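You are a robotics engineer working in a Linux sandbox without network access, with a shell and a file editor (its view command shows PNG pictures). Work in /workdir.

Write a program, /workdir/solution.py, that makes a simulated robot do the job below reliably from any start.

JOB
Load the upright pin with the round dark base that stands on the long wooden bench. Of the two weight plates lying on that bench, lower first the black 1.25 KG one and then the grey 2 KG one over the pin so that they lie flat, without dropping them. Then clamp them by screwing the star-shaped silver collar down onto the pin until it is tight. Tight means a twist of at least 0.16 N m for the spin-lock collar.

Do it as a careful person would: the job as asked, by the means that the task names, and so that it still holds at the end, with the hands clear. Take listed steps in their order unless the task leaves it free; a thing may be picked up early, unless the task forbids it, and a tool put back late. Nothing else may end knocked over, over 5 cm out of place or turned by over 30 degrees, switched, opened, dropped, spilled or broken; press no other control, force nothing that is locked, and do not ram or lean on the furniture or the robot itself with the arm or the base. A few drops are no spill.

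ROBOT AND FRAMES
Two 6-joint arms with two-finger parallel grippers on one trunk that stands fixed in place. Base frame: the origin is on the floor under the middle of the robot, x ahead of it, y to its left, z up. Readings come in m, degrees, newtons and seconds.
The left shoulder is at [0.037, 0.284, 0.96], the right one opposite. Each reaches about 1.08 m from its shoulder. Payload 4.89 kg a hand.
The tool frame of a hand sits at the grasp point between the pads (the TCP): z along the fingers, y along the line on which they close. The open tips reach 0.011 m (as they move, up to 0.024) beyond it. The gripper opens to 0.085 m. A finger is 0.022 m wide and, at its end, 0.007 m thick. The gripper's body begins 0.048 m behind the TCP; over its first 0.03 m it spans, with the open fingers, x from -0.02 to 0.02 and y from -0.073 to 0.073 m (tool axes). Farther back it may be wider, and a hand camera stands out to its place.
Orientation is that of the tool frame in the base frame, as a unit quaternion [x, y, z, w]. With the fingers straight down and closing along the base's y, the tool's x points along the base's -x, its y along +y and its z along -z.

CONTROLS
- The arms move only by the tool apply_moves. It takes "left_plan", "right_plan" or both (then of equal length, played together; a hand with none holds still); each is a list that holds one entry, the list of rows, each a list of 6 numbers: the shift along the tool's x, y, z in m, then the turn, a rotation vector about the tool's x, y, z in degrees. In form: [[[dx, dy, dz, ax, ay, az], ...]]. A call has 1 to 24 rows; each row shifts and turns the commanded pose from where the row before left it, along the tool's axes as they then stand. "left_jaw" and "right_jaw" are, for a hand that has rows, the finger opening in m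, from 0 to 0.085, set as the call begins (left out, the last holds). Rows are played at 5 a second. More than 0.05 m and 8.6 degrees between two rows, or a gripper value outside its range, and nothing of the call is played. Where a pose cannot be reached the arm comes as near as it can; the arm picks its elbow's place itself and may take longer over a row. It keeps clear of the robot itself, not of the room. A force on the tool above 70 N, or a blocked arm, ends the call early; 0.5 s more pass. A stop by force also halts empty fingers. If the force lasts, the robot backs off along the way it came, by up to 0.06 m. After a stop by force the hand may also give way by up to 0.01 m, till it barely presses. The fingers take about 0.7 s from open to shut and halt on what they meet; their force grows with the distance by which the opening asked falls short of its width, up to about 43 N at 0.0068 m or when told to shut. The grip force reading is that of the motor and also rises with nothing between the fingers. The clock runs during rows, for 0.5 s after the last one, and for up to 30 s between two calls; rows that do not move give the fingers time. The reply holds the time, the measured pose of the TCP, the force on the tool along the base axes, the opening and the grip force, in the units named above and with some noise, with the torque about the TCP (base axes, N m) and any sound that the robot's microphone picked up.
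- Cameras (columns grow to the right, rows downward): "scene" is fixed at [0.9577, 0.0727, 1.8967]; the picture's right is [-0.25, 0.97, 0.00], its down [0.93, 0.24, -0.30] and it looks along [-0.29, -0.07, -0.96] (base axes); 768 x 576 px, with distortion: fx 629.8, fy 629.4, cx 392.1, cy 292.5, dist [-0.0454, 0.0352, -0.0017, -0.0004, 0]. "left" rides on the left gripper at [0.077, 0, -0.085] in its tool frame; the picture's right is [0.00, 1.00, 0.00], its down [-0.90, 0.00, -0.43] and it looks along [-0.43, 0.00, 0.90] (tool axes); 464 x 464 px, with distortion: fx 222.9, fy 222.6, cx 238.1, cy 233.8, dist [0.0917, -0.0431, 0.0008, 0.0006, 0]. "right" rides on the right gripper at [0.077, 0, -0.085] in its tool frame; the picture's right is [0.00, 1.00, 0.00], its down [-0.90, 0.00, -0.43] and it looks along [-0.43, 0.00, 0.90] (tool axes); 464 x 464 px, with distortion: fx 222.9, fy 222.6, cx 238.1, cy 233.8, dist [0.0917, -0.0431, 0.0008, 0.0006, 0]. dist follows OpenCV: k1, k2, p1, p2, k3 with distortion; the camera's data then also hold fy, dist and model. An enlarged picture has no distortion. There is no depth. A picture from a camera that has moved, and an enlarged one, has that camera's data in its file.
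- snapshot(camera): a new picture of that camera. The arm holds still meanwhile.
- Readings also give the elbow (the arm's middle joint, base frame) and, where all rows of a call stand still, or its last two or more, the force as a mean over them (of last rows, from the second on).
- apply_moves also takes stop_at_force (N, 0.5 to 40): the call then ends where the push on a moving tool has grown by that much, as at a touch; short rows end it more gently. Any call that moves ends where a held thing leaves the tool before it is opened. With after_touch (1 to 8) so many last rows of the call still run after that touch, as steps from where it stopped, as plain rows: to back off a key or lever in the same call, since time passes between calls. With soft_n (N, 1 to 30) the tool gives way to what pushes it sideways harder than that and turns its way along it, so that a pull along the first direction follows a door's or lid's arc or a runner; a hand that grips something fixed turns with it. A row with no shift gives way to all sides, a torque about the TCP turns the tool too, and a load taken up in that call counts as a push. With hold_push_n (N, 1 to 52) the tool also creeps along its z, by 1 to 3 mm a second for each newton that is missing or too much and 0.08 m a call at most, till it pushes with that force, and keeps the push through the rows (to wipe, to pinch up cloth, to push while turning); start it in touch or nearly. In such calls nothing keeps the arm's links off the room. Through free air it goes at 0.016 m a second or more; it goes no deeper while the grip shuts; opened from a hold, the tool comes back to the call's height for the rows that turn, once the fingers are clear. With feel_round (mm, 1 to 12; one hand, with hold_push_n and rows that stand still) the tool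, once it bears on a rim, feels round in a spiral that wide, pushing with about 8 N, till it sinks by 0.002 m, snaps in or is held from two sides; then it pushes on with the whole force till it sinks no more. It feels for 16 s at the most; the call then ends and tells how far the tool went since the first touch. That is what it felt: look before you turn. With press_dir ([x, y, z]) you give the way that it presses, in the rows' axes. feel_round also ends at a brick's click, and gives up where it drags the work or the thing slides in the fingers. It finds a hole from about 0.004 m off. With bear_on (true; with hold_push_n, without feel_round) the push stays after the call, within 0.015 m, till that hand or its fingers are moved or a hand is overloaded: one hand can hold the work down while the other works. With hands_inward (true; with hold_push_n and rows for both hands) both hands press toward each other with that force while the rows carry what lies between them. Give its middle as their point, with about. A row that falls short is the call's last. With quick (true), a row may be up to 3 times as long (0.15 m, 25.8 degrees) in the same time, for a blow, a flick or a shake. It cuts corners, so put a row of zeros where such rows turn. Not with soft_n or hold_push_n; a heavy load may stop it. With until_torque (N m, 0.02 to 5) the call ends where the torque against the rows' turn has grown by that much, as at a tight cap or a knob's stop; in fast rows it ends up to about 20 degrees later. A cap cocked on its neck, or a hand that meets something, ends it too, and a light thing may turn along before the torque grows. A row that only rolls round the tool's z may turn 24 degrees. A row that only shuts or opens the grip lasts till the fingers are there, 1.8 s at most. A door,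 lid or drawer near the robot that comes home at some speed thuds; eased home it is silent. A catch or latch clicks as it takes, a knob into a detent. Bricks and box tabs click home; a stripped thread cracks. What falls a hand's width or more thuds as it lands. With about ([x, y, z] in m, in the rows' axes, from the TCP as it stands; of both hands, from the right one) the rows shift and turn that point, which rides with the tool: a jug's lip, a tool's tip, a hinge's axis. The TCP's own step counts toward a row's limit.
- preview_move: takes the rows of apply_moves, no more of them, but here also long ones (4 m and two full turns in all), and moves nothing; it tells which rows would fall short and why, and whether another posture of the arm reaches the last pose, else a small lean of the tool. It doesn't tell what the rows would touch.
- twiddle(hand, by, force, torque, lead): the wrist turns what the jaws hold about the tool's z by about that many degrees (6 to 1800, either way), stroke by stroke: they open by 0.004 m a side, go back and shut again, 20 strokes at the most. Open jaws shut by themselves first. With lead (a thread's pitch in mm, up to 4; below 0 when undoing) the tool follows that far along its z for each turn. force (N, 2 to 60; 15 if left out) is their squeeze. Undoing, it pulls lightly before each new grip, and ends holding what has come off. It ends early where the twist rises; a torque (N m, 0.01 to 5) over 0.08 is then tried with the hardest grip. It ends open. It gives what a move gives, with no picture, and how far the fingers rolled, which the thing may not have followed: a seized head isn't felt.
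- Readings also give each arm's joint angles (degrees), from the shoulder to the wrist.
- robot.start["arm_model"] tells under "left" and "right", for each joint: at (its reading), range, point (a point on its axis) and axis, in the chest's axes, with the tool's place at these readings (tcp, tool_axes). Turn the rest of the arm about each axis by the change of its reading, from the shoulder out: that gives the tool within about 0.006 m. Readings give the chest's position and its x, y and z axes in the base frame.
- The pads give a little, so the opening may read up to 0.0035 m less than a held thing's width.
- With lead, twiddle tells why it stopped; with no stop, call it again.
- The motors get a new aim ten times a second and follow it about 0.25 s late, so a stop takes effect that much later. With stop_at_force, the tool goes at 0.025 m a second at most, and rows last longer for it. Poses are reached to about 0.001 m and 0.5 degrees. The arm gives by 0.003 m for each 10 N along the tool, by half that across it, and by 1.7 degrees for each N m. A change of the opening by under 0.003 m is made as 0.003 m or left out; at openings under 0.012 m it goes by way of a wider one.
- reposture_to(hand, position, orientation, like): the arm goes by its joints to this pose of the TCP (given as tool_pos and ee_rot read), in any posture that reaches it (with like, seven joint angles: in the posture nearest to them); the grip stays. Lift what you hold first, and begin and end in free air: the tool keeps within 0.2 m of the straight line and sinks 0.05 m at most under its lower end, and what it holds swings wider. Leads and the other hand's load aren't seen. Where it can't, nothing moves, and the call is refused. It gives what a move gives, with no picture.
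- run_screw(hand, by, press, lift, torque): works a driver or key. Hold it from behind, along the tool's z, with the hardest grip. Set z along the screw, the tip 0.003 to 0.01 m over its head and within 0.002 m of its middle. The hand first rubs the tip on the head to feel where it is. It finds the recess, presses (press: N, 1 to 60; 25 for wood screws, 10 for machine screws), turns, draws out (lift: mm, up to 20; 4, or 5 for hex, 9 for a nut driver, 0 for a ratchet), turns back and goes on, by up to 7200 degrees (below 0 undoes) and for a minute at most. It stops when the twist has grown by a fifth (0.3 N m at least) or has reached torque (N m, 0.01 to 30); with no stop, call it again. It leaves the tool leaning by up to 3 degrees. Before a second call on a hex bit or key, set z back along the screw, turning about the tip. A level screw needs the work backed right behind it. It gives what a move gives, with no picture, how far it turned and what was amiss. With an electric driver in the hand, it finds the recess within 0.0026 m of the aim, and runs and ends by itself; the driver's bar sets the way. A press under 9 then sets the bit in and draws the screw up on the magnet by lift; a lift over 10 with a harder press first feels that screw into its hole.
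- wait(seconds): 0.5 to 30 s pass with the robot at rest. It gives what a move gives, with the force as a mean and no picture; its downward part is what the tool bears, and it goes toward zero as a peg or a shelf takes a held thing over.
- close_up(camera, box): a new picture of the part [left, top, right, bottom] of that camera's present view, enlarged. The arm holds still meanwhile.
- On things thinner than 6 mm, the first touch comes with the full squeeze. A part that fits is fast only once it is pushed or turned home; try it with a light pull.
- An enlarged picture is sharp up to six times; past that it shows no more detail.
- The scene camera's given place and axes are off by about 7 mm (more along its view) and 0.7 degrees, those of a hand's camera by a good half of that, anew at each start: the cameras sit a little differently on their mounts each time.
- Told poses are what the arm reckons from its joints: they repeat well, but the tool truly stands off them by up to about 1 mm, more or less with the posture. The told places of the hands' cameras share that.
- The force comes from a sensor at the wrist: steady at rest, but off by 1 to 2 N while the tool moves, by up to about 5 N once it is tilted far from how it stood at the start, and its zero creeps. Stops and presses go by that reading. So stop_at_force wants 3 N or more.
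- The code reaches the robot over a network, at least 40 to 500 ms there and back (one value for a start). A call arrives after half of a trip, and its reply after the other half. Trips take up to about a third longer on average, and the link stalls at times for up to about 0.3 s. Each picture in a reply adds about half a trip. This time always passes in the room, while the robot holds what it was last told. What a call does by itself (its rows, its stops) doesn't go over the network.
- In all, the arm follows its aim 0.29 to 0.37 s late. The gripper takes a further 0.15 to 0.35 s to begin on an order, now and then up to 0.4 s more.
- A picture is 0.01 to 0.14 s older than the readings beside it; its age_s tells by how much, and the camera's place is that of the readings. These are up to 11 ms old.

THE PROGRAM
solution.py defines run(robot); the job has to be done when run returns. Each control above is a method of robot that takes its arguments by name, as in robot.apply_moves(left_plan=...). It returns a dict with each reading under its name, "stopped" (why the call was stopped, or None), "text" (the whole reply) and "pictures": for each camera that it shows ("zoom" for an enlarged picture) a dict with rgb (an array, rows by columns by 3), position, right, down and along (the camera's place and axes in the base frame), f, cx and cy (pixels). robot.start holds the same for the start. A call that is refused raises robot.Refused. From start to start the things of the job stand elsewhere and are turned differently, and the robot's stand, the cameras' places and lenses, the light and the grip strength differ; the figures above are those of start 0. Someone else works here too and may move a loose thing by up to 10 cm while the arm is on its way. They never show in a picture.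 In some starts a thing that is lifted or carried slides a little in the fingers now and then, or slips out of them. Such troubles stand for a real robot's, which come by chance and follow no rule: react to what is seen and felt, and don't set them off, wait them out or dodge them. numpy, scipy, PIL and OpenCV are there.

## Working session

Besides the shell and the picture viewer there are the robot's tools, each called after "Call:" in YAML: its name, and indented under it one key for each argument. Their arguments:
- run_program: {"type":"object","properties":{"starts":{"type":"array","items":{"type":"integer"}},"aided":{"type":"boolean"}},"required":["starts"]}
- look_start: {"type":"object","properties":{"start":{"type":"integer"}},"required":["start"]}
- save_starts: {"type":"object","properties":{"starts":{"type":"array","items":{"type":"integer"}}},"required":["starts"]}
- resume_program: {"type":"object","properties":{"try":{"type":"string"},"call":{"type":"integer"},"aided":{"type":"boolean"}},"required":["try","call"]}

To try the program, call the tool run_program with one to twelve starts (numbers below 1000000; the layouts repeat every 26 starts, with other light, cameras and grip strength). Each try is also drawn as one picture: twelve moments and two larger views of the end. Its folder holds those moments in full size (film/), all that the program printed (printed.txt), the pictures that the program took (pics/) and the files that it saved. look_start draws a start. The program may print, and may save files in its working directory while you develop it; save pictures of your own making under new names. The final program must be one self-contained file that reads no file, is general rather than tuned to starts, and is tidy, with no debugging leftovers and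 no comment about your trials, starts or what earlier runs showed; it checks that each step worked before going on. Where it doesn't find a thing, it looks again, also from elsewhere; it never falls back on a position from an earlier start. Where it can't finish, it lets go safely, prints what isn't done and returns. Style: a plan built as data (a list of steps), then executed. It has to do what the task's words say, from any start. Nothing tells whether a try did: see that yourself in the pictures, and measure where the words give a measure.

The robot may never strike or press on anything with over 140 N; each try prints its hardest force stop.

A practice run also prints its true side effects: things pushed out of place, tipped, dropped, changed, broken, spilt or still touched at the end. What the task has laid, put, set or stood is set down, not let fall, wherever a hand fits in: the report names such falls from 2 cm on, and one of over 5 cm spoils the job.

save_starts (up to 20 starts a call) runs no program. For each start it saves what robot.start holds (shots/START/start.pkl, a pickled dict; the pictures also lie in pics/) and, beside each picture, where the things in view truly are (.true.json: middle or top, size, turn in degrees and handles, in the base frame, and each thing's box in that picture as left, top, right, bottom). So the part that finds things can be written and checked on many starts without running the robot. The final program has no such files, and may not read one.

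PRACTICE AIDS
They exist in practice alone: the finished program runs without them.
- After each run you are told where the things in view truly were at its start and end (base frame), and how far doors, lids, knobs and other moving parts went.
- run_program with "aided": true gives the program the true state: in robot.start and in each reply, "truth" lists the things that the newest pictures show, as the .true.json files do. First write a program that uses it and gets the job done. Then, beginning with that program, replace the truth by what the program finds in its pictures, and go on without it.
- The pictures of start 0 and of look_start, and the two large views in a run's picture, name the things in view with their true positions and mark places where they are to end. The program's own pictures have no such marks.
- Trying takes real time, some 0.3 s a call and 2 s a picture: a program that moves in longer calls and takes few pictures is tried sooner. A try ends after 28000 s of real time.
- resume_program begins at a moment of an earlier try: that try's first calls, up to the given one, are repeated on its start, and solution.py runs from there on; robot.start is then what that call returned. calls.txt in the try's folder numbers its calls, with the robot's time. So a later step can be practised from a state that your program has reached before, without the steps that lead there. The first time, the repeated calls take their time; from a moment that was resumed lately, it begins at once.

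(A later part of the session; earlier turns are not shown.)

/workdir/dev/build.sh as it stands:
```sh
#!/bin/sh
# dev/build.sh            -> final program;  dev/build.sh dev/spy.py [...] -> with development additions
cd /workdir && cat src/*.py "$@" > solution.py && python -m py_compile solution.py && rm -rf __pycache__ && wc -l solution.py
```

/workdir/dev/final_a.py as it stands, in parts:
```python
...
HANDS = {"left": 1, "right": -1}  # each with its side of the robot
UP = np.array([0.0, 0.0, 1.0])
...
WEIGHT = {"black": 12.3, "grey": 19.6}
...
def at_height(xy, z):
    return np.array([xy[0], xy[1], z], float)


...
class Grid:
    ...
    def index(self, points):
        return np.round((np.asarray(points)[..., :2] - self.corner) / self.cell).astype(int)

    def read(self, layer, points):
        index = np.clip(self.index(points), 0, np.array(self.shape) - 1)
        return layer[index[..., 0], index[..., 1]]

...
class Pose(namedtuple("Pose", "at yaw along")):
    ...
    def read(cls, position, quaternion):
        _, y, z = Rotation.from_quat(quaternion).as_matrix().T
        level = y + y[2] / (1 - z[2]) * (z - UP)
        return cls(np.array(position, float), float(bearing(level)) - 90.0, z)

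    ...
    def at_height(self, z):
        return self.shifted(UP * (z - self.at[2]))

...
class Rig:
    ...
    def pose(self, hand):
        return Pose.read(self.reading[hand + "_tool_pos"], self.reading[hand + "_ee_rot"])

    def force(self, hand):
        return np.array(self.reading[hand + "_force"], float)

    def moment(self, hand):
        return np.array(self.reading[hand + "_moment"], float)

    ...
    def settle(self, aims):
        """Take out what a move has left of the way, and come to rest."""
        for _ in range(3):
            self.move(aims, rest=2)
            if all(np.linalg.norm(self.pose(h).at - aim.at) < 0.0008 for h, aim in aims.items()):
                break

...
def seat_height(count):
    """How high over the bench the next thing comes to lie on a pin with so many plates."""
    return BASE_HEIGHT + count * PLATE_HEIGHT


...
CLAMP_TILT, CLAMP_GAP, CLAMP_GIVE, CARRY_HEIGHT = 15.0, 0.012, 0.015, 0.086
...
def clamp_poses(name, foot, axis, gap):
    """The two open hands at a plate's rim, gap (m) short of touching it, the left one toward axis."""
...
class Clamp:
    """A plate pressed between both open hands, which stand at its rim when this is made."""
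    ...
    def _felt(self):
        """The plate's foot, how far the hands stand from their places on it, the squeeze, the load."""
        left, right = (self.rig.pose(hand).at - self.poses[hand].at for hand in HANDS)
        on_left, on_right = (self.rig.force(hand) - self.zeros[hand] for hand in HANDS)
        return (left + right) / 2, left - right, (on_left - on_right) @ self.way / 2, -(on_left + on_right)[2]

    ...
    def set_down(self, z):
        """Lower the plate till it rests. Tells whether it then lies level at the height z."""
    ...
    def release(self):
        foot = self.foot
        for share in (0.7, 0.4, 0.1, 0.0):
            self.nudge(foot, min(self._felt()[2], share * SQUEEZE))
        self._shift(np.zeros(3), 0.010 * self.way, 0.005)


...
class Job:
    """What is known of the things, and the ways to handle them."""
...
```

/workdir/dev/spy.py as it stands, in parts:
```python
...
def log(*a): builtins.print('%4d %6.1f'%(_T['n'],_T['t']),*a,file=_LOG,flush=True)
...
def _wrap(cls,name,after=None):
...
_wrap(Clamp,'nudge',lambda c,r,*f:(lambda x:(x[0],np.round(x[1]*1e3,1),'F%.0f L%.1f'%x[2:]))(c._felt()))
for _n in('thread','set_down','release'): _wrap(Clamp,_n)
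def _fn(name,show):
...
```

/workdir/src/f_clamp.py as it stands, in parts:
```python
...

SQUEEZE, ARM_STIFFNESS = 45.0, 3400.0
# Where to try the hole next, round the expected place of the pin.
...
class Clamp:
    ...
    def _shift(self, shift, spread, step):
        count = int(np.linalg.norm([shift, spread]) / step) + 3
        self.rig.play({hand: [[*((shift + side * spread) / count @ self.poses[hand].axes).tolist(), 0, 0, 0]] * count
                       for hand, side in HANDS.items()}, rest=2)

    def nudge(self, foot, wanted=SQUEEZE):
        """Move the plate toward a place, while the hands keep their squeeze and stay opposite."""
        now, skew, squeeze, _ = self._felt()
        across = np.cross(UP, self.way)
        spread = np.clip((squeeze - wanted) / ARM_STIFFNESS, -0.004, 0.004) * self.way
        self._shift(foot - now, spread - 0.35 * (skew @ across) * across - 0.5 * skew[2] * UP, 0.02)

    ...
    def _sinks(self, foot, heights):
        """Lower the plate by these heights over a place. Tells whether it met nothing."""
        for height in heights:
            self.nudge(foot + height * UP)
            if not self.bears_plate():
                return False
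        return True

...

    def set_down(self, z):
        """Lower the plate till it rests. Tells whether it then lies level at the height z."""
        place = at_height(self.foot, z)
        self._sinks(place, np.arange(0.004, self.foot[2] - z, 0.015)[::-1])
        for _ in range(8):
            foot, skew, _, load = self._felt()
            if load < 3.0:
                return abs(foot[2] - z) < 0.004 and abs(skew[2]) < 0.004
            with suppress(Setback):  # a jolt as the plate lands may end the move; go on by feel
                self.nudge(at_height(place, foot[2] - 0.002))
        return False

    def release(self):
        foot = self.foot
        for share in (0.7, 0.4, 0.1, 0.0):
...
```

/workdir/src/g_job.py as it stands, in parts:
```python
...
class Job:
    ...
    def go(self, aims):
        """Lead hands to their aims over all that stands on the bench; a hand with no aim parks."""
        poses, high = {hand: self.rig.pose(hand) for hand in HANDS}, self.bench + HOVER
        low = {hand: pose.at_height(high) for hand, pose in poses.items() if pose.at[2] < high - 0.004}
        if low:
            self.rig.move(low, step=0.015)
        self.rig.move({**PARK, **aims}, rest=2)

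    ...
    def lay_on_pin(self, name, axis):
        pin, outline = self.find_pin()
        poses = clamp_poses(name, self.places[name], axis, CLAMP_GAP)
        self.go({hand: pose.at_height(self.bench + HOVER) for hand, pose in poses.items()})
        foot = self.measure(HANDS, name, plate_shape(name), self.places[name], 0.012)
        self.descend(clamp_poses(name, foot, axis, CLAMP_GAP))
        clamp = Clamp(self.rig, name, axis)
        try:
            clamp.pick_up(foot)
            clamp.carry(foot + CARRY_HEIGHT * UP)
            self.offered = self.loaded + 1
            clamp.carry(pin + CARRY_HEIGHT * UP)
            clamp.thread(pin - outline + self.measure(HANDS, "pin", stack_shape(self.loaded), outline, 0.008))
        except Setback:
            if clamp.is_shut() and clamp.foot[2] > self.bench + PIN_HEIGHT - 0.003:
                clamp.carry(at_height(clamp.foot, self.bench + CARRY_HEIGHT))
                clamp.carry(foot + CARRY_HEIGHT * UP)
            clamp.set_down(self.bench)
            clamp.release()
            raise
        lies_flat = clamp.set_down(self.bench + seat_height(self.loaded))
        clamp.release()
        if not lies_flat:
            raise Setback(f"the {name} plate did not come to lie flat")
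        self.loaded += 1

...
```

View /workdir/runs/025_start3128/film.png

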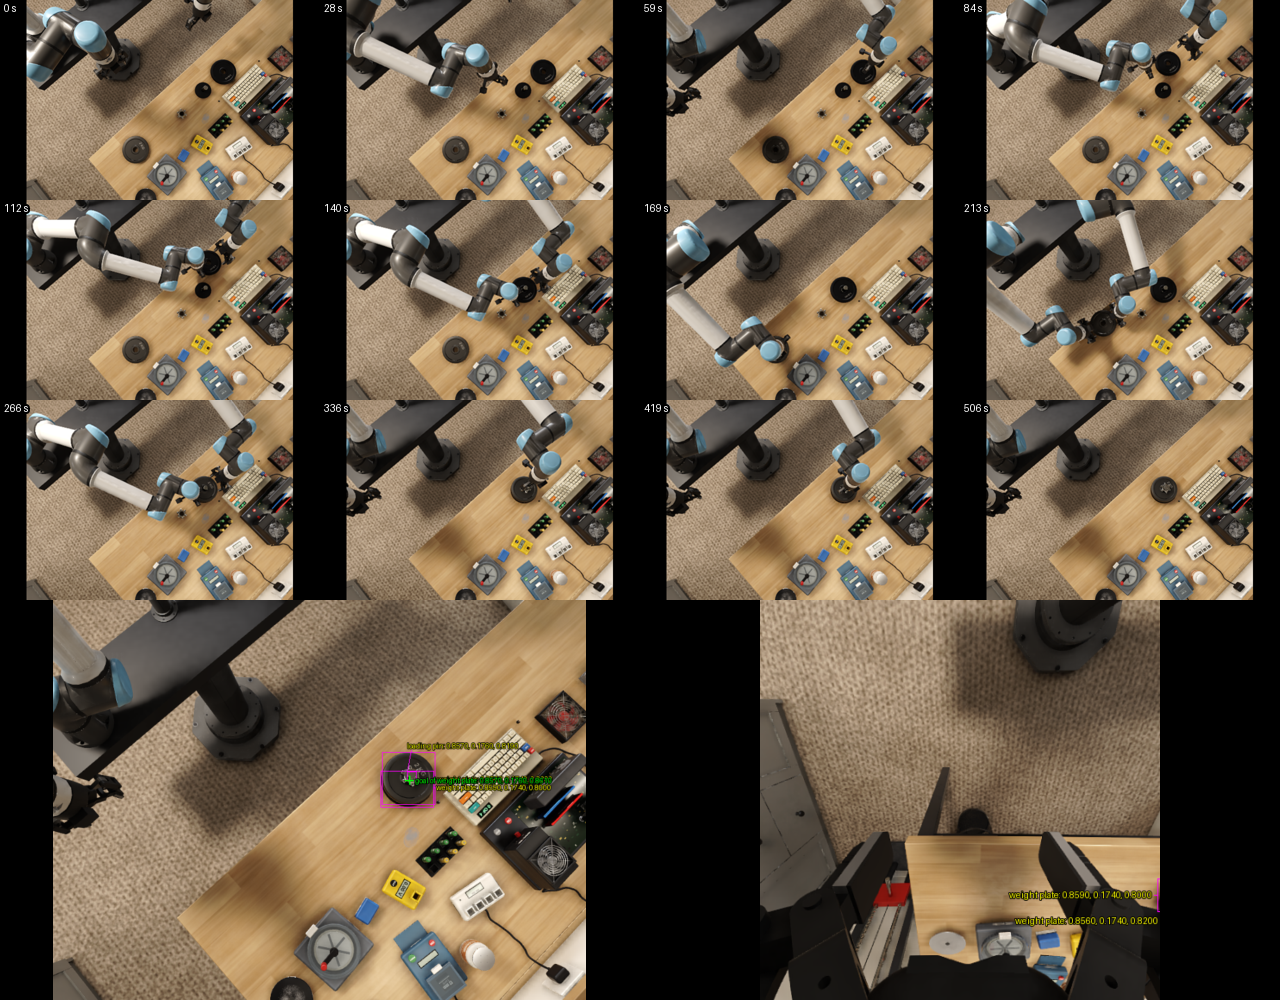

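```bash
cd /workdir; for s in 3128 4174 8333; do echo $s; grep -v apply_moves runs/025_start$s/calls.txt | tr '\n' ';'; echo; ls runs/025_start$s/pics | grep png | tr '\n' ' '; echo; done; head -3 runs/025_start3128/calls.txt
```

```text
3128
2 2.6 s snapshot;3 2.9 s snapshot;5 8.2 s close_up;7 13.5 s close_up;9 15.5 s close_up;11 17.6 s close_up;13 22.7 s close_up;16 30.0 s close_up;18 35.0 s close_up;20 37.1 s close_up;22 39.2 s close_up;24 44.3 s close_up;26 48.7 s snapshot;27 49.0 s snapshot;29 53.3 s close_up;41 79.0 s close_up;44 85.8 s close_up;45 86.0 s close_up;65 122.8 s close_up;66 123.0 s close_up;86 159.4 s close_up;87 159.6 s close_up;89 163.1 s snapshot;90 163.4 s snapshot;92 167.4 s close_up;104 196.9 s close_up;105 197.1 s close_up;107 201.6 s close_up;108 201.8 s close_up;135 252.4 s close_up;136 252.6 s close_up;157 290.3 s close_up;158 290.5 s close_up;160 294.0 s snapshot;161 294.3 s snapshot;163 298.7 s close_up;165 303.7 s close_up;166 303.9 s close_up;168 308.8 s close_up;179 336.1 s close_up;181 339.6 s snapshot;182 339.9 s snapshot;184 343.8 s close_up;
000_left.png 000_right.png 000_scene.png 002_left.png 003_right.png 006_zoom.png 009_zoom.png 011_zoom.png 013_zoom.png 016_zoom.png 020_zoom.png 023_zoom.png 025_zoom.png 027_zoom.png 030_zoom.png 032_left.png 033_right.png 036_zoom.png 052_zoom.png 056_zoom.png 057_zoom.png 082_zoom.png 083_zoom.png 108_zoom.png 109_zoom.png 111_left.png 112_right.png 114_zoom.png 129_zoom.png 130_zoom.png 133_zoom.png 134_zoom.png 165_zoom.png 166_zoom.png 189_zoom.png 190_zoom.png 192_left.png 193_right.png 196_zoom.png 198_zoom.png 199_zoom.png 201_zoom.png 214_zoom.png 216_left.png 217_right.png 219_zoom.png 
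4174
2 3.0 s snapshot;3 3.6 s snapshot;5 9.3 s close_up;7 15.2 s close_up;9 17.8 s close_up;11 20.5 s close_up;13 26.4 s close_up;16 34.3 s close_up;18 40.0 s close_up;20 42.6 s close_up;22 45.3 s close_up;24 51.0 s close_up;26 55.8 s snapshot;27 56.4 s snapshot;29 61.3 s close_up;32 68.9 s close_up;33 69.4 s close_up;57 118.9 s close_up;58 119.4 s close_up;79 163.1 s close_up;80 163.6 s close_up;82 167.7 s snapshot;83 168.3 s snapshot;85 173.2 s close_up;97 204.7 s close_up;98 205.2 s close_up;100 210.1 s close_up;101 210.6 s close_up;125 262.6 s close_up;126 263.1 s close_up;147 306.5 s close_up;148 307.0 s close_up;150 311.1 s snapshot;151 311.7 s snapshot;153 316.8 s close_up;155 322.4 s close_up;156 322.9 s close_up;158 328.4 s close_up;172 364.9 s close_up;174 368.9 s snapshot;175 369.5 s snapshot;177 374.2 s close_up;
000_left.png 000_right.png 000_scene.png 002_left.png 003_right.png 006_zoom.png 009_zoom.png 011_zoom.png 014_zoom.png 017_zoom.png 021_zoom.png 024_zoom.png 026_zoom.png 029_zoom.png 032_zoom.png 034_left.png 036_right.png 039_zoom.png 043_zoom.png 044_zoom.png 075_zoom.png 076_zoom.png 103_zoom.png 104_zoom.png 106_left.png 107_right.png 110_zoom.png 124_zoom.png 125_zoom.png 128_zoom.png 129_zoom.png 157_zoom.png 158_zoom.png 182_zoom.png 183_zoom.png 185_left.png 186_right.png 188_zoom.png 190_zoom.png 192_zoom.png 194_zoom.png 210_zoom.png 212_left.png 213_right.png 215_zoom.png 
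8333
2 2.9 s snapshot;3 3.4 s snapshot;5 8.8 s close_up;7 14.5 s close_up;9 17.1 s close_up;11 19.6 s close_up;13 25.2 s close_up;16 33.0 s close_up;18 38.8 s close_up;20 41.3 s close_up;22 43.8 s close_up;24 49.4 s close_up;26 54.3 s snapshot;27 54.8 s snapshot;29 59.4 s close_up;42 88.8 s close_up;45 96.2 s close_up;46 96.7 s close_up;70 146.2 s close_up;71 146.6 s close_up;91 186.8 s close_up;92 187.3 s close_up;94 191.0 s snapshot;95 191.5 s snapshot;97 196.3 s close_up;98 196.7 s close_up;100 202.3 s close_up;101 202.7 s close_up;123 249.3 s close_up;124 249.7 s close_up;143 287.5 s close_up;144 287.9 s close_up;146 291.7 s snapshot;147 292.2 s snapshot;149 296.8 s close_up;151 302.3 s close_up;152 302.8 s close_up;154 308.2 s close_up;165 337.7 s close_up;167 341.6 s snapshot;168 342.2 s snapshot;170 346.8 s close_up;
000_left.png 000_right.png 000_scene.png 002_left.png 003_right.png 006_zoom.png 009_zoom.png 011_zoom.png 014_zoom.png 017_zoom.png 021_zoom.png 024_zoom.png 026_zoom.png 029_zoom.png 032_zoom.png 034_left.png 036_right.png 038_zoom.png 057_zoom.png 061_zoom.png 062_zoom.png 092_zoom.png 093_zoom.png 117_zoom.png 118_zoom.png 121_left.png 122_right.png 124_zoom.png 125_zoom.png 128_zoom.png 129_zoom.png 154_zoom.png 156_zoom.png 177_zoom.png 178_zoom.png 180_left.png 181_right.png 184_zoom.png 186_zoom.png 187_zoom.png 189_zoom.png 202_zoom.png 204_left.png 205_right.png 207_zoom.png 
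1 2.5 s apply_moves
2 2.6 s snapshot
3 2.9 s snapshot
```

```bash
cd /workdir; cat > dev/r5.py <<'EOF'

def run(robot):
    job=Job(robot); _T['job']=job; rig=job.rig
    def tr():
        r=robot.snapshot(camera='scene')
        return [(t['name'][:6],t['centre'],t['yaw'],t['tilt']) for t in r['truth'] if t['name'] in _KEYS]
    log('truth',tr())
    axis=round(rig.pose('right').yaw/5)*5.0
    c=Clamp(rig,'grey',axis); c.zeros={h:np.zeros(3) for h in HANDS}
    log('felt',c._felt())
    _n=c.nudge
    def nudge(*a):
        try: _n(*a)
        except Setback as e: log('SETBACK',e)
        log('      ',*[x for h in HANDS for x in (rig.force(h),rig.moment(h))],tr()[:3])
    c.nudge=nudge
    log(c.set_down(0.81)); c.release(); log('truth',tr())
EOF
dev/build.sh dev/spy.py dev/r5.py; sed -n 136,157p runs/025_start3128/calls.txt | tr '\n' ';'
```

```text
1255 solution.py
136 252.6 s close_up;137 254.3 s apply_moves;138 256.1 s apply_moves;139 257.7 s apply_moves;140 259.4 s apply_moves;141 261.1 s apply_moves;142 262.8 s apply_moves;143 264.5 s apply_moves;144 266.2 s apply_moves;145 267.9 s apply_moves;146 269.6 s apply_moves;147 271.3 s apply_moves;148 273.0 s apply_moves;149 274.7 s apply_moves;150 276.4 s apply_moves;151 278.1 s apply_moves;152 279.8 s apply_moves;153 281.5 s apply_moves;154 283.6 s apply_moves;155 285.1 s apply_moves;156 290.2 s apply_moves;157 290.3 s close_up;
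```

Call:
resume_program:
  try: "025_start3128"
  call: 144
  aided: true

```text
start 3128: the program ran to its end; ended at 287 s after 23 calls; force stops 0; side effects: none; picture: runs/026_start3128/film.png
truly, at the start (base frame, m): weight plate middle [0.86, 0.348, 0.79], turned -97.0 degrees; loading pin middle [0.856, 0.175, 0.819], turned -136.0 degrees; weight plate middle [0.838, -0.358, 0.79], turned -12.0 degrees; cream keyboard second alt key middle [0.976, 0.321, 0.806], slid to -0.0 (shut 0.0, open 0.004); cream keyboard fn key middle [0.976, 0.297, 0.806], slid to -0.0 (shut 0.0, open 0.004); cream keyboard menu key middle [0.976, 0.273, 0.806], slid to -0.0 (shut 0.0, open 0.004)
truly, at the end (base frame, m): weight plate middle [0.86, 0.175, 0.8], turned -150.0 degrees; loading pin middle [0.857, 0.175, 0.819], turned -145.0 degrees; weight plate middle [0.855, 0.174, 0.82], turned -7.0 degrees; cream keyboard second control key middle [0.976, 0.249, 0.806], slid to -0.0 (shut 0.0, open 0.004); cream keyboard menu key middle [0.976, 0.273, 0.806], slid to -0.0 (shut 0.0, open 0.004); cream keyboard fn key middle [0.976, 0.297, 0.806], slid to -0.0 (shut 0.0, open 0.004); thumb screw middle [0.97, 0.2, 0.786], turned 30.0 degrees; cream keyboard second shift key middle [0.995, 0.264, 0.806], slid to -0.0 (shut 0.0, open 0.004); cream keyboard second alt key middle [0.976, 0.321, 0.806], slid to -0.0 (shut 0.0, open 0.004); spin-lock collar middle [0.87, -0.02, 0.791], turned -90.0 degrees; cream keyboard query key middle [0.995, 0.299, 0.806], slid to -0.0 (shut 0.0, open 0.004); cream keyboard dot key middle [0.995, 0.318, 0.806], slid to -0.0 (shut 0.0, open 0.004); orange keycap middle [1.014, 0.259, 0.806], turned -90.0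 degrees; cream keyboard quote key middle [1.014, 0.29, 0.806], slid to -0.0 (shut 0.0, open 0.004); cream keyboard comma key middle [0.995, 0.337, 0.806], slid to -0.0 (shut 0.0, open 0.004); cream keyboard semicolon key middle [1.014, 0.309, 0.806], slid to -0.0 (shut 0.0, open 0.004)
truly, parts that move: cream keyboard second alt key slides from 0 (shut) to 4 (open) mm: -0 at the start, -0 to -0 on the way, -0 at the end; cream keyboard fn key slides from 0 (shut) to 4 (open) mm: -0 at the start, -0 to -0 on the way, -0 at the end; cream keyboard menu key slides from 0 (shut) to 4 (open) mm: -0 at the start, -0 to -0 on the way, -0 at the end; cream keyboard second control key slides from 0 (shut) to 4 (open) mm: -0 at the start, -0 to -0 on the way, -0 at the end; cream keyboard second shift key slides from 0 (shut) to 4 (open) mm: -0 at the start, -0 to -0 on the way, -0 at the end; cream keyboard query key slides from 0 (shut) to 4 (open) mm: -0 at the start, -0 to -0 on the way, -0 at the end; cream keyboard dot key slides from 0 (shut) to 4 (open) mm: -0 at the start, -0 to -0 on the way, -0 at the end; cream keyboard quote key slides from 0 (shut) to 4 (open) mm: -0 at the start, -0 to -0 on the way, -0 at the end
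```

```bash
cd /workdir; cut -c1-300 runs/026_start3128/log.txt
```

```text
   0    0.0 truth [('weight', [0.855, 0.175, 0.8], -98.0, 0), ('loadin', [0.856, 0.175, 0.819], -136.0, 0), ('weight', [0.856, 0.174, 0.824], -12.0, 0), ('spin-l', [0.87, -0.02, 0.791], -90.0, 0)]
   0    0.0 felt (array([0.8559, 0.1739, 0.8139]), array([-0.0006, -0.0032,  0.0006]), np.float64(45.28093389786269), np.float64(19.200000000000003))
   0    0.0 set_down 0.81
   1  268.1   nudge [0.8559 0.1731 0.8122] [-0.6 -3.3  0.4] F45 L19.7
   1  268.1        [ 7.3 44.8 -9.8] [ 0.28 -0.07 -0.69] [ -5.8 -44.5  -9.9] [-0.35  0.31  0.06] [('weight', [0.855, 0.175, 0.8], -98.0, 0), ('loadin', [0.856, 0.175, 0.819], -136.0, 0), ('weight', [0.856, 0.174, 0.822], -12.0, 1)]
   2  270.0   nudge [0.856  0.1743 0.8105] [-0.6 -3.4 -0.6] F45 L17.7
   2  270.0        [ 6.9 44.7 -9.4] [ 0.33 -0.12 -0.64] [ -5.9 -45.   -8.3] [-0.36  0.27  0.09] [('weight', [0.855, 0.175, 0.8], -98.0, 0), ('loadin', [0.856, 0.175, 0.819], -136.0, 0), ('weight', [0.856, 0.175, 0.82], -12.0, 0)]
   3  271.9   nudge [0.8561 0.1742 0.8104] [-0.3 -3.6 -0.6] F45 L11.9
   3  271.9        [ 5.5 45.  -5.6] [ 0.33 -0.09 -0.67] [ -6.  -44.8  -6.3] [-0.37  0.05  0.01] [('weight', [0.855, 0.175, 0.8], -98.0, 0), ('loadin', [0.856, 0.175, 0.819], -136.0, 0), ('weight', [0.856, 0.175, 0.82], -12.0, 0)]
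   4  273.8   nudge [0.856  0.1741 0.8104] [-0.8 -3.4 -0.6] F45 L7.9
   4  273.8        [10.  44.8 -5. ] [ 0.35  0.06 -0.62] [ -5.2 -45.1  -2.9] [-0.26  0.53  0.17] [('weight', [0.861, 0.176, 0.803], -114.0, 3), ('loadin', [0.858, 0.176, 0.821], -138.0, 2), ('weight', [0.855, 0.175, 0.833], -7.0, 10)]
   5  275.6   nudge [0.8555 0.1744 0.809 ] [-0.5 -7.5 -4.1] F41 L4.2
   5  275.6        [ 9.7 41.1 -6.2] [-0.39 -0.07 -0.47] [ -7.  -38.6   2. ] [-0.14  0.32  0.3 ] [('weight', [0.861, 0.176, 0.8], -150.0, 0), ('loadin', [0.857, 0.175, 0.819], -146.0, 0), ('weight', [0.855, 0.176, 0.832], -7.0, 9)]
   6  277.5   nudge [0.8555 0.1743 0.8088] [-0.8 -7.4 -4.1] F46 L-1.4
   6  277.5        [10.6 44.4 -7.4] [-0.38 -0.09 -0.44] [-14.4 -44.6   8.8] [-0.1   0.37  0.4 ] [('weight', [0.861, 0.175, 0.8], -150.0, 0), ('loadin', [0.857, 0.175, 0.819], -145.0, 0), ('weight', [0.855, 0.176, 0.832], -7.0, 9)]
   6  277.5 False
   6  277.5 release
   7  279.4   nudge [0.8554 0.1738 0.8089] [-1.3 -7.1 -2.9] F35 L-2.5
   7  279.4        [ 9.1 34.6 -8.3] [-0.3  -0.21 -0.3 ] [ -7.9 -33.4  10.8] [0.06 0.26 0.42] [('weight', [0.86, 0.175, 0.801], -150.0, 1), ('loadin', [0.857, 0.175, 0.819], -145.0, 0), ('weight', [0.855, 0.175, 0.832], -7.0, 10)]
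   8  281.3   nudge [0.8551 0.1741 0.8082] [-1.1 -7.6  0. ] F23 L0.1
   8  281.3        [ 4.7 24.3 -8.5] [-0.25 -0.26 -0.23] [ -2.6 -20.4   8.4] [0.   0.32 0.15] [('weight', [0.86, 0.175, 0.8], -150.0, 0), ('loadin', [0.857, 0.175, 0.819], -145.0, 0), ('weight', [0.855, 0.175, 0.833], -7.0, 10)]
   9  283.1   nudge [0.8548 0.1741 0.8077] [-0.9 -7.7  0.6] F14 L4.4
   9  283.1        [ 2.7 16.  -8.9] [-0.15 -0.18 -0.16] [  1.4 -13.2   4.5] [0.07 0.33 0.08] [('weight', [0.86, 0.175, 0.8], -150.0, 0), ('loadin', [0.857, 0.175, 0.819], -145.0, 0), ('weight', [0.855, 0.175, 0.833], -7.0, 10)]
  10  285.0   nudge [0.8544 0.1741 0.8065] [-0.  -4.7  2.4] F7 L9.9
  10  285.0        [ -0.3   9.4 -10.2] [ 0.01 -0.24 -0.11] [ 1.2 -6.1  0.3] [-0.13  0.16 -0.02] [('weight', [0.86, 0.175, 0.8], -150.0, 0), ('loadin', [0.857, 0.175, 0.819], -145.0, 0), ('weight', [0.854, 0.175, 0.827], -7.0, 6)]
  11  287.2 truth [('weight', [0.86, 0.175, 0.8], -150.0, 0), ('loadin', [0.857, 0.175, 0.819], -145.0, 0), ('weight', [0.855, 0.174, 0.82], -7.0, 0), ('spin-l', [0.87, -0.02, 0.791], -90.0, 0)]
```

```bash
cd /workdir; python - <<'EOF'
p='src/f_clamp.py'; s=open(p).read()
i=s.index("    def set_down(self, z):")
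s=s[:i]+'''    def set_down(self, z):
        """Lower the plate to its seat and let go. Tells whether it came down level to the height z."""
        place = at_height(self.foot, z)
        self._sinks(place, np.arange(0.005, self.foot[2] - z, 0.015)[::-1])
        for _ in range(8):
            foot, skew, squeeze, load = self._felt()
            if load < 3.0 or foot[2] < z + 0.003:
                break
            with suppress(Setback):  # a jolt may end the move; go on by feel
                self.nudge(at_height(place, max(foot[2] - 0.003, z + 0.002)))
        # The hands part as the plate lands, so that they never strain it against what it lies on.
        self._shift(-LANDING_DEPTH * load / WEIGHT[self.name] * UP, (0.010 + squeeze / ARM_STIFFNESS) * self.way, 0.005)
        return abs(foot[2] - z) < 0.004 and abs(skew[2]) < 0.004
'''
s=s.replace("SQUEEZE, ARM_STIFFNESS = 45.0, 3400.0","SQUEEZE, ARM_STIFFNESS, LANDING_DEPTH = 45.0, 3400.0, 0.004")
s=s.replace("def nudge(self, foot, wanted=SQUEEZE):","def nudge(self, foot):").replace("(squeeze - wanted)","(squeeze - SQUEEZE)")
open(p,'w').write(s)
p='src/g_job.py'; s=open(p).read()
old="""            clamp.set_down(self.bench)
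            clamp.release()
            raise
        lies_flat = clamp.set_down(self.bench + seat_height(self.loaded))
        clamp.release()
        if not lies_flat:
"""
new="""            clamp.set_down(self.bench)
            raise
        if not clamp.set_down(self.bench + seat_height(self.loaded)):
"""
assert old in s; open(p,'w').write(s.replace(old,new))
p='dev/spy.py'; s=open(p).read()
s=s.replace("for _n in('thread','set_down','release'): _wrap(Clamp,_n)","for _n in('thread','set_down'): _wrap(Clamp,_n)\n_wrap(Clamp,'set_down',lambda c,r,*f:(r,c._felt()))")
open(p,'w').write(s)
EOF
cat > dev/r5.py <<'EOF'

def run(robot):
    job=Job(robot); _T['job']=job; rig=job.rig
    def tr():
        r=robot.snapshot(camera='scene')
        return [(t['name'][:6],t['centre'],t['yaw'],t['tilt']) for t in r['truth'] if t['name'] in _KEYS][:3]
    log('truth',tr())
    axis=round(rig.pose('right').yaw/5)*5.0
    for k in range(8):
        c=Clamp(rig,'grey',axis); c.zeros={h:np.zeros(3) for h in HANDS}
        if k:
            foot=np.array(tr()[2][1])-0.01*UP
            rig.settle(clamp_poses('grey',foot,axis,0.001))
            c._shift(np.array([0,0,0.0]),-0.013*c.way,0.006)
            c._shift(np.array([0,0,0.014]),np.zeros(3),0.02)
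            c.nudge(foot+0.008*UP); c.nudge(foot+0.008*UP)
            log('lifted',tr())
        try: c.set_down(0.81)
        except Setback as e: log('SETBACK',e)
        log('DOWN',tr())
EOF
dev/build.sh dev/spy.py dev/r5.py; awk 'length>120' src/*.py
```

```text
1252 solution.py
```

Call:
resume_program:
  try: "025_start3128"
  call: 144
  aided: true

```text
start 3128: the program ran to its end; ended at 381 s after 85 calls; force stops 0; side effects: none; picture: runs/027_start3128/film.png
truly, at the start (base frame, m): weight plate middle [0.86, 0.348, 0.79], turned -97.0 degrees; loading pin middle [0.856, 0.175, 0.819], turned -136.0 degrees; weight plate middle [0.838, -0.358, 0.79], turned -12.0 degrees; cream keyboard second alt key middle [0.976, 0.321, 0.806], slid to -0.0 (shut 0.0, open 0.004); cream keyboard fn key middle [0.976, 0.297, 0.806], slid to -0.0 (shut 0.0, open 0.004); cream keyboard menu key middle [0.976, 0.273, 0.806], slid to -0.0 (shut 0.0, open 0.004)
truly, at the end (base frame, m): weight plate middle [0.848, 0.171, 0.8], turned -101.0 degrees; loading pin middle [0.849, 0.171, 0.819], turned -139.0 degrees; weight plate middle [0.846, 0.169, 0.82], turned -20.0 degrees; cream keyboard second control key middle [0.976, 0.249, 0.806], slid to -0.0 (shut 0.0, open 0.004); cream keyboard menu key middle [0.976, 0.273, 0.806], slid to -0.0 (shut 0.0, open 0.004); cream keyboard fn key middle [0.976, 0.297, 0.806], slid to -0.0 (shut 0.0, open 0.004); thumb screw middle [0.97, 0.2, 0.786], turned 30.0 degrees; spin-lock collar middle [0.87, -0.02, 0.791], turned -90.0 degrees; cream keyboard second shift key middle [0.995, 0.264, 0.806], slid to -0.0 (shut 0.0, open 0.004); cream keyboard second alt key middle [0.976,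 0.321, 0.806], slid to -0.0 (shut 0.0, open 0.004); cream keyboard query key middle [0.995, 0.299, 0.806], slid to -0.0 (shut 0.0, open 0.004); cream keyboard dot key middle [0.995, 0.318, 0.806], slid to -0.0 (shut 0.0, open 0.004); orange keycap middle [1.014, 0.259, 0.806], turned -90.0 degrees; cream keyboard quote key middle [1.014, 0.29, 0.806], slid to -0.0 (shut 0.0, open 0.004); cream keyboard comma key middle [0.995, 0.337, 0.806], slid to -0.0 (shut 0.0, open 0.004); cream keyboard semicolon key middle [1.014, 0.309, 0.806], slid to -0.0 (shut 0.0, open 0.004)
truly, parts that move: cream keyboard second alt key slides from 0 (shut) to 4 (open) mm: -0 at the start, -0 to -0 on the way, -0 at the end; cream keyboard fn key slides from 0 (shut) to 4 (open) mm: -0 at the start, -0 to -0 on the way, -0 at the end; cream keyboard menu key slides from 0 (shut) to 4 (open) mm: -0 at the start, -0 to -0 on the way, -0 at the end; cream keyboard second control key slides from 0 (shut) to 4 (open) mm: -0 at the start, -0 to -0 on the way, -0 at the end; cream keyboard second shift key slides from 0 (shut) to 4 (open) mm: -0 at the start, -0 to -0 on the way, -0 at the end; cream keyboard query key slides from 0 (shut) to 4 (open) mm: -0 at the start, -0 to -0 on the way, -0 at the end; cream keyboard dot key slides from 0 (shut) to 4 (open) mm: -0 at the start, -0 to -0 on the way, -0 at the end; cream keyboard quote key slides from 0 (shut) to 4 (open) mm: -0 at the start, -0 to -0 on the way, -0 at the end
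```

```bash
cd /workdir; cut -c1-200 runs/027_start3128/log.txt
```

```text
   0    0.0 truth [('weight', [0.855, 0.175, 0.8], -98.0, 0), ('loadin', [0.856, 0.175, 0.819], -136.0, 0), ('weight', [0.856, 0.174, 0.824], -12.0, 0)]
   0    0.0 set_down 0.81
   1  268.1   nudge [0.8559 0.1731 0.8122] [-0.6 -3.3  0.4] F45 L19.7
   2  270.6   set_down True (array([0.8531, 0.1729, 0.8145]), array([ 0.0102,  0.0049, -0.0041]), np.float64(-0.3718200976926043), np.float64(-0.4))
   2  270.6 DOWN [('weight', [0.855, 0.175, 0.8], -98.0, 0), ('loadin', [0.856, 0.175, 0.819], -136.0, 0), ('weight', [0.853, 0.173, 0.82], -15.0, 0)]
   7  279.1   nudge [0.8536 0.1735 0.8177] [-2.6 -2.6  0.3] F37 L20.3
   8  280.8   nudge [0.8534 0.1731 0.8181] [-2.2 -2.7  0.1] F43 L19.7
   8  280.8 lifted [('weight', [0.855, 0.175, 0.8], -98.0, 0), ('loadin', [0.856, 0.175, 0.819], -136.0, 0), ('weight', [0.853, 0.174, 0.827], -15.0, 0)]
   8  280.8 set_down 0.81
   9  282.6   nudge [0.8537 0.1734 0.8149] [-2.  -3.1  0. ] F45 L19.5
  10  284.4   nudge [0.8534 0.1731 0.8122] [-1.4 -3.2 -0.9] F45 L18.9
  11  286.9   set_down True (array([0.8508, 0.1719, 0.8145]), array([ 0.0069,  0.0061, -0.0056]), np.float64(-0.39169608535983186), np.float64(0.30000000000000004))
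  11  286.9 DOWN [('weight', [0.854, 0.174, 0.8], -98.0, 0), ('loadin', [0.855, 0.174, 0.819], -136.0, 0), ('weight', [0.852, 0.173, 0.82], -16.0, 0)]
  15  294.0   nudge [0.8535 0.1731 0.8183] [-2.7 -2.6  0.2] F37 L20.0
  16  295.7   nudge [0.8523 0.1733 0.8183] [-2.4 -2.9  0.1] F43 L19.7
  16  295.7 lifted [('weight', [0.854, 0.174, 0.8], -98.0, 0), ('loadin', [0.855, 0.174, 0.819], -136.0, 0), ('weight', [0.852, 0.174, 0.828], -15.0, 0)]
  16  295.7 set_down 0.81
  17  297.6   nudge [0.8523 0.1734 0.8148] [-2.  -2.6  0.3] F45 L19.3
  18  299.3   nudge [0.8524 0.1729 0.812 ] [-1.1 -2.9  0.2] F45 L18.6
  19  301.8   set_down True (array([0.8497, 0.1715, 0.8145]), array([ 0.0064,  0.007 , -0.0062]), np.float64(-0.13033864112033725), np.float64(-0.0))
  19  301.8 DOWN [('weight', [0.853, 0.174, 0.8], -99.0, 0), ('loadin', [0.854, 0.174, 0.819], -137.0, 0), ('weight', [0.851, 0.172, 0.82], -17.0, 0)]
  24  310.2   nudge [0.8521 0.1721 0.8185] [-2.7 -2.7  1. ] F39 L19.6
  25  311.9   nudge [0.8511 0.1724 0.818 ] [-1.9 -2.9  0.7] F44 L19.1
  25  311.9 lifted [('weight', [0.853, 0.174, 0.8], -99.0, 0), ('loadin', [0.854, 0.174, 0.819], -137.0, 0), ('weight', [0.851, 0.173, 0.828], -16.0, 1)]
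  25  311.9 set_down 0.81
  26  313.8   nudge [0.8513 0.1725 0.8148] [-2.1 -2.9 -1.6] F45 L19.0
  27  315.4   nudge [0.8512 0.1721 0.8117] [-1.3 -3.  -0.1] F43 L18.4
  28  317.9   set_down True (array([0.8483, 0.1709, 0.814 ]), array([ 0.0057,  0.0074, -0.0053]), np.float64(-0.1656939801796646), np.float64(0.20000000000000007))
  28  317.9 DOWN [('weight', [0.852, 0.173, 0.8], -99.0, 0), ('loadin', [0.853, 0.173, 0.819], -137.0, 0), ('weight', [0.85, 0.172, 0.82], -17.0, 0)]
  32  325.1   nudge [0.8509 0.1726 0.8181] [-2.4 -2.7  1.9] F38 L19.5
  33  326.8   nudge [0.8502 0.1719 0.8179] [-2.1 -2.7  0.4] F43 L18.9
  33  326.8 lifted [('weight', [0.852, 0.173, 0.8], -99.0, 0), ('loadin', [0.853, 0.173, 0.819], -137.0, 0), ('weight', [0.85, 0.172, 0.827], -17.0, 0)]
  33  326.8 set_down 0.81
  34  328.8   nudge [0.8503 0.172  0.8153] [-2.2 -2.9 -0.9] F45 L18.9
  35  330.5   nudge [0.8506 0.1719 0.8122] [-1.6 -3.1 -0.1] F46 L19.3
  36  333.0   set_down True (array([0.848 , 0.1709, 0.8142]), array([ 0.0067,  0.0081, -0.006 ]), np.float64(-0.37528761539865507), np.float64(-0.4))
  36  333.0 DOWN [('weight', [0.851, 0.173, 0.8], -100.0, 0), ('loadin', [0.852, 0.173, 0.819], -138.0, 0), ('weight', [0.849, 0.171, 0.82], -18.0, 0)]
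  42  342.7   nudge [0.8495 0.1713 0.8183] [-2.  -2.6  1.5] F36 L19.0
  43  344.4   nudge [0.8496 0.171  0.818 ] [-1.7 -2.8 -1.4] F43 L20.0
  43  344.4 lifted [('weight', [0.851, 0.173, 0.8], -100.0, 0), ('loadin', [0.852, 0.173, 0.819], -138.0, 0), ('weight', [0.849, 0.171, 0.827], -18.0, 1)]
  43  344.4 set_down 0.81
  44  346.3   nudge [0.8499 0.1713 0.8151] [-2.  -2.9 -0.4] F45 L19.5
  45  348.0   nudge [0.8493 0.1709 0.8126] [-1.5 -2.8  0.3] F43 L18.6
  46  350.5   set_down True (array([0.8468, 0.1694, 0.8141]), array([ 0.0049,  0.0071, -0.0053]), np.float64(-0.24934561055344542), np.float64(-0.8))
  46  350.5 DOWN [('weight', [0.85, 0.172, 0.8], -100.0, 0), ('loadin', [0.851, 0.172, 0.819], -138.0, 0), ('weight', [0.848, 0.17, 0.82], -18.0, 0)]
  50  357.6   nudge [0.8484 0.1704 0.818 ] [-1.7 -2.4 -0.6] F37 L19.9
  51  359.3   nudge [0.8485 0.1701 0.8172] [-1.8 -2.5  0. ] F44 L19.7
  51  359.3 lifted [('weight', [0.85, 0.172, 0.8], -100.0, 0), ('loadin', [0.851, 0.172, 0.819], -138.0, 0), ('weight', [0.848, 0.171, 0.827], -18.0, 0)]
  51  359.3 set_down 0.81
  52  361.2   nudge [0.8484 0.1699 0.8156] [-1.5 -2.6  0. ] F44 L19.5
  53  362.9   nudge [0.8483 0.1701 0.8122] [-1.5 -2.5 -0.3] F45 L18.9
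  54  365.4   set_down True (array([0.8461, 0.1688, 0.8145]), array([ 0.0051,  0.0085, -0.0073]), np.float64(-0.02427262394235515), np.float64(-0.7000000000000001))
  54  365.4 DOWN [('weight', [0.85, 0.172, 0.8], -100.0, 0), ('loadin', [0.85, 0.172, 0.819], -138.0, 0), ('weight', [0.847, 0.17, 0.82], -19.0, 0)]
  58  372.6   nudge [0.848  0.1703 0.818 ] [-2.2 -2.6  0.8] F38 L19.6
  59  374.2   nudge [0.8474 0.1699 0.8181] [-1.8 -2.8 -0.7] F43 L19.3
  59  374.2 lifted [('weight', [0.85, 0.172, 0.8], -100.0, 0), ('loadin', [0.85, 0.172, 0.819], -138.0, 0), ('weight', [0.847, 0.17, 0.828], -19.0, 0)]
  59  374.2 set_down 0.81
  60  376.1   nudge [0.8475 0.1704 0.8154] [-1.7 -2.7  0. ] F45 L19.1
  61  377.8   nudge [0.8472 0.1698 0.8121] [-1.6 -2.9 -0.2] F44 L18.6
  62  380.3   set_down True (array([0.8443, 0.1683, 0.814 ]), array([ 0.0058,  0.0074, -0.0062]), np.float64(-0.3718200976926043), np.float64(-0.6000000000000001))
  62  380.3 DOWN [('weight', [0.848, 0.171, 0.8], -101.0, 0), ('loadin', [0.849, 0.171, 0.819], -139.0, 0), ('weight', [0.846, 0.169, 0.82], -20.0, 0)]
```

```bash
cd /workdir; python - <<'EOF'
p='src/f_clamp.py'; s=open(p).read()
i=s.index("    def set_down(self, z):")
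s=s[:i]+'''    def set_down(self, z):
        """Lower the plate to its seat and let go. Tells whether it came down level to the height z."""
        place = at_height(self.foot, z)
        self._sinks(place, np.arange(0.005, self.foot[2] - z, 0.015)[::-1])
        for _ in range(8):
            foot, skew, squeeze, load = self._felt()
            if load < 3.0 or (foot[2] < z + 0.003 and squeeze < LANDING_SQUEEZE + 6.0):
                break
            with suppress(Setback):  # a jolt may end the move; go on by feel
                self.nudge(at_height(place, max(foot[2] - 0.003, z + 0.002)), LANDING_SQUEEZE)
        # The hands part as the plate lands, so that they never strain it against what it lies on.
        self._shift(-0.004 * load / WEIGHT[self.name] * UP, (CLAMP_GAP + squeeze / ARM_STIFFNESS) * self.way, 0.005)
        return abs(foot[2] - z) < 0.004 and abs(skew[2]) < 0.004
'''
s=s.replace("SQUEEZE, ARM_STIFFNESS, LANDING_DEPTH = 45.0, 3400.0, 0.004","SQUEEZE, LANDING_SQUEEZE, ARM_STIFFNESS = 45.0, 22.0, 3400.0")
s=s.replace("def nudge(self, foot):","def nudge(self, foot, wanted=SQUEEZE):").replace("(squeeze - SQUEEZE)","(squeeze - wanted)")
open(p,'w').write(s)
EOF
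sed -i 's/range(8)/range(6)/' dev/r5.py; dev/build.sh dev/spy.py dev/r5.py; awk 'length>120' src/*.py; sed -n 126,147p runs/025_start4174/calls.txt | tr '\n' ';'
```

```text
1252 solution.py
126 263.1 s close_up;127 265.2 s apply_moves;128 267.2 s apply_moves;129 269.2 s apply_moves;130 271.1 s apply_moves;131 273.1 s apply_moves;132 275.1 s apply_moves;133 277.0 s apply_moves;134 279.0 s apply_moves;135 281.0 s apply_moves;136 282.9 s apply_moves;137 284.9 s apply_moves;138 286.9 s apply_moves;139 288.8 s apply_moves;140 290.8 s apply_moves;141 292.8 s apply_moves;142 294.7 s apply_moves;143 296.7 s apply_moves;144 299.1 s apply_moves;145 300.8 s apply_moves;146 306.2 s apply_moves;147 306.5 s close_up;
```

Call:
resume_program:
  try: "025_start4174"
  call: 133
  aided: true

```text
start 4174: the program ran to its end; ended at 388 s after 67 calls; force stops 0; side effects: none; picture: runs/028_start4174/film.png
truly, at the start (base frame, m): weight plate middle [0.766, 0.299, 0.79], turned 91.0 degrees; loading pin middle [0.863, 0.129, 0.819], turned -13.0 degrees; weight plate middle [0.802, -0.236, 0.79], turned 176.0 degrees; cream keyboard space key middle [0.976, 0.392, 0.806], slid to -0.0 (shut 0.0, open 0.004); cream keyboard second alt key middle [0.976, 0.32, 0.806], slid to -0.0 (shut 0.0, open 0.004)
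truly, at the end (base frame, m): weight plate middle [0.859, 0.127, 0.8], turned 89.0 degrees; loading pin middle [0.861, 0.128, 0.819], turned -14.0 degrees; weight plate middle [0.857, 0.128, 0.82], turned 172.0 degrees; spin-lock collar middle [0.87, -0.02, 0.791], turned -90.0 degrees; thumb screw middle [0.97, 0.2, 0.786], turned 30.0 degrees; cream keyboard second control key middle [0.976, 0.249, 0.806], slid to -0.0 (shut 0.0, open 0.004); cream keyboard menu key middle [0.976, 0.273, 0.806], slid to -0.0 (shut 0.0, open 0.004); cream keyboard fn key middle [0.976, 0.297, 0.806], slid to -0.0 (shut 0.0, open 0.004); cream keyboard second shift key middle [0.995, 0.263, 0.806], slid to -0.0 (shut 0.0, open 0.004); cream keyboard second alt key middle [0.976, 0.32, 0.806], slid to -0.0 (shut 0.0, open 0.004); orange keycap middle [1.014, 0.259, 0.806], turned -90.0 degrees; cream keyboard query key middle [0.995, 0.299, 0.806], slid to -0.0 (shut 0.0, open 0.004); cream keyboard dot key middle [0.995, 0.318, 0.806], slid to -0.0 (shut 0.0, open 0.004); cream keyboard quote key middle [1.014, 0.29, 0.806], slid to -0.0 (shut 0.0, open 0.004); cream keyboard slash key middle [1.033, 0.252, 0.806], slid to -0.0 (shut 0.0, open 0.004); cream keyboard semicolon key middle [1.014, 0.309, 0.806], slid to -0.0 (shut 0.0, open 0.004)
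truly, parts that move: cream keyboard space key slides from 0 (shut) to 4 (open) mm: -0 at the start, -0 to -0 on the way, -0 at the end; cream keyboard second alt key slides from 0 (shut) to 4 (open) mm: -0 at the start, -0 to -0 on the way, -0 at the end; cream keyboard second control key slides from 0 (shut) to 4 (open) mm: -0 at the start, -0 to -0 on the way, -0 at the end; cream keyboard menu key slides from 0 (shut) to 4 (open) mm: -0 at the start, -0 to -0 on the way, -0 at the end; cream keyboard second shift key slides from 0 (shut) to 4 (open) mm: -0 at the start, -0 to -0 on the way, -0 at the end; cream keyboard fn key slides from 0 (shut) to 4 (open) mm: -0 at the start, -0 to -0 on the way, -0 at the end; cream keyboard query key slides from 0 (shut) to 4 (open) mm: -0 at the start, -0 to -0 on the way, -0 at the end; cream keyboard slash key slides from 0 (shut) to 4 (open) mm: -0 at the start, -0 to -0 on the way, -0 at the end
```

```bash
cd /workdir; cut -c1-170 runs/028_start4174/log.txt | grep -v "set_down"
```

```text
   0    0.0 truth [('weight', [0.862, 0.128, 0.8], 90.0, 0), ('loadin', [0.863, 0.129, 0.819], -13.0, 0), ('weight', [0.863, 0.129, 0.839], 176.0, 0)]
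   1  279.5   nudge [0.8635 0.1288 0.8148] [-0.5 -2.7 -0.6] F45 L18.8
   2  281.4   nudge [0.863 0.128 0.812] [ 0.9 -2.5 -0.9] F35 L18.8
   3  283.4   nudge [0.8631 0.1282 0.8117] [ 0.6 -2.3 -0.8] F27 L19.1
   4  286.2 DOWN [('weight', [0.862, 0.128, 0.8], 90.0, 0), ('loadin', [0.863, 0.129, 0.819], -13.0, 0), ('weight', [0.862, 0.129, 0.82], 174.0, 0)]
   8  295.1   nudge [0.8627 0.129  0.8179] [-1.7 -2.1 -0.3] F36 L19.5
   9  297.0   nudge [0.8622 0.1282 0.8181] [-1.5 -2.4  0.1] F42 L19.4
   9  297.0 lifted [('weight', [0.862, 0.128, 0.8], 90.0, 0), ('loadin', [0.863, 0.129, 0.819], -13.0, 0), ('weight', [0.862, 0.129, 0.828], 175.0, 0)]
  10  299.5   nudge [0.8627 0.1286 0.8149] [-1.4 -2.4  0.5] F45 L18.9
  11  301.5   nudge [0.8614 0.1279 0.8117] [-0.3 -2.3 -0.2] F36 L18.1
  12  303.4   nudge [0.8615 0.1281 0.812 ] [-0.  -2.2 -1.4] F25 L18.7
  13  306.0 DOWN [('weight', [0.862, 0.128, 0.8], 90.0, 0), ('loadin', [0.863, 0.129, 0.819], -13.0, 0), ('weight', [0.861, 0.128, 0.82], 173.0, 0)]
  18  316.4   nudge [0.8616 0.1277 0.8182] [-1.7 -2.3 -0.5] F35 L19.9
  19  318.4   nudge [0.8614 0.1283 0.8178] [-1.3 -2.5  0.8] F43 L20.0
  19  318.4 lifted [('weight', [0.862, 0.128, 0.8], 90.0, 0), ('loadin', [0.863, 0.129, 0.819], -13.0, 0), ('weight', [0.861, 0.129, 0.828], 173.0, 0)]
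  20  320.8   nudge [0.8617 0.1281 0.8153] [-1.9 -2.1 -1.4] F44 L19.1
  21  322.8   nudge [0.8606 0.128  0.8116] [-0.7 -2.3  0.6] F36 L19.3
  22  324.8   nudge [0.8605 0.1282 0.8121] [-0.  -2.3 -1.2] F25 L19.1
  23  327.3 DOWN [('weight', [0.862, 0.128, 0.8], 90.0, 0), ('loadin', [0.863, 0.129, 0.819], -13.0, 0), ('weight', [0.86, 0.128, 0.82], 172.0, 0)]
  27  336.2   nudge [0.8609 0.1284 0.8183] [-1.6 -2.3 -0.3] F37 L19.8
  28  338.1   nudge [0.8606 0.1281 0.818 ] [-1.  -2.3 -0.3] F42 L19.7
  28  338.1 lifted [('weight', [0.862, 0.128, 0.8], 90.0, 0), ('loadin', [0.863, 0.129, 0.819], -13.0, 0), ('weight', [0.86, 0.128, 0.827], 172.0, 0)]
  29  340.6   nudge [0.8606 0.128  0.8152] [-0.7 -2.3  0.5] F45 L19.0
  30  342.6   nudge [0.8602 0.1284 0.8121] [-0.2 -2.3 -0.5] F35 L20.3
  31  344.6   nudge [0.8603 0.128  0.8119] [ 0.3 -2.1 -1.9] F26 L19.0
  32  347.3 DOWN [('weight', [0.861, 0.128, 0.8], 90.0, 0), ('loadin', [0.863, 0.129, 0.819], -13.0, 0), ('weight', [0.859, 0.128, 0.82], 172.0, 0)]
  36  356.2   nudge [0.8597 0.1284 0.8179] [-1.3 -2.4  0.3] F35 L19.7
  37  358.2   nudge [0.8594 0.1283 0.8179] [-1.  -2.5 -0.6] F42 L19.2
  37  358.2 lifted [('weight', [0.861, 0.128, 0.8], 90.0, 0), ('loadin', [0.863, 0.129, 0.819], -13.0, 0), ('weight', [0.859, 0.129, 0.827], 172.0, 0)]
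  38  360.7   nudge [0.8595 0.1279 0.8153] [-0.6 -2.3  0.3] F45 L17.7
  39  362.6   nudge [0.8593 0.1285 0.8126] [-0.1 -2.  -1.1] F36 L18.0
  40  364.6   nudge [0.8592 0.1286 0.8122] [-0.2 -1.8 -1.2] F25 L18.1
  41  367.1 DOWN [('weight', [0.86, 0.127, 0.8], 90.0, 0), ('loadin', [0.862, 0.128, 0.819], -13.0, 0), ('weight', [0.858, 0.128, 0.82], 172.0, 0)]
  45  376.0   nudge [0.8588 0.1279 0.8182] [-1.1 -2.  -0.4] F35 L18.8
  46  378.0   nudge [0.8587 0.1281 0.818 ] [-1.2 -2.1  0.6] F42 L19.2
  46  378.0 lifted [('weight', [0.86, 0.127, 0.8], 90.0, 0), ('loadin', [0.862, 0.128, 0.819], -13.0, 0), ('weight', [0.858, 0.128, 0.827], 173.0, 1)]
  47  380.5   nudge [0.8587 0.1278 0.8151] [-0.5 -2.1 -0.2] F44 L18.8
  48  382.4   nudge [0.8585 0.1282 0.8127] [-0.5 -2.3 -0.3] F34 L18.3
  49  384.4   nudge [0.8581 0.1283 0.8123] [-0.4 -2.1 -0.4] F24 L17.6
  50  387.0 DOWN [('weight', [0.859, 0.127, 0.8], 89.0, 0), ('loadin', [0.861, 0.128, 0.819], -14.0, 0), ('weight', [0.857, 0.128, 0.82], 172.0, 0)]
```

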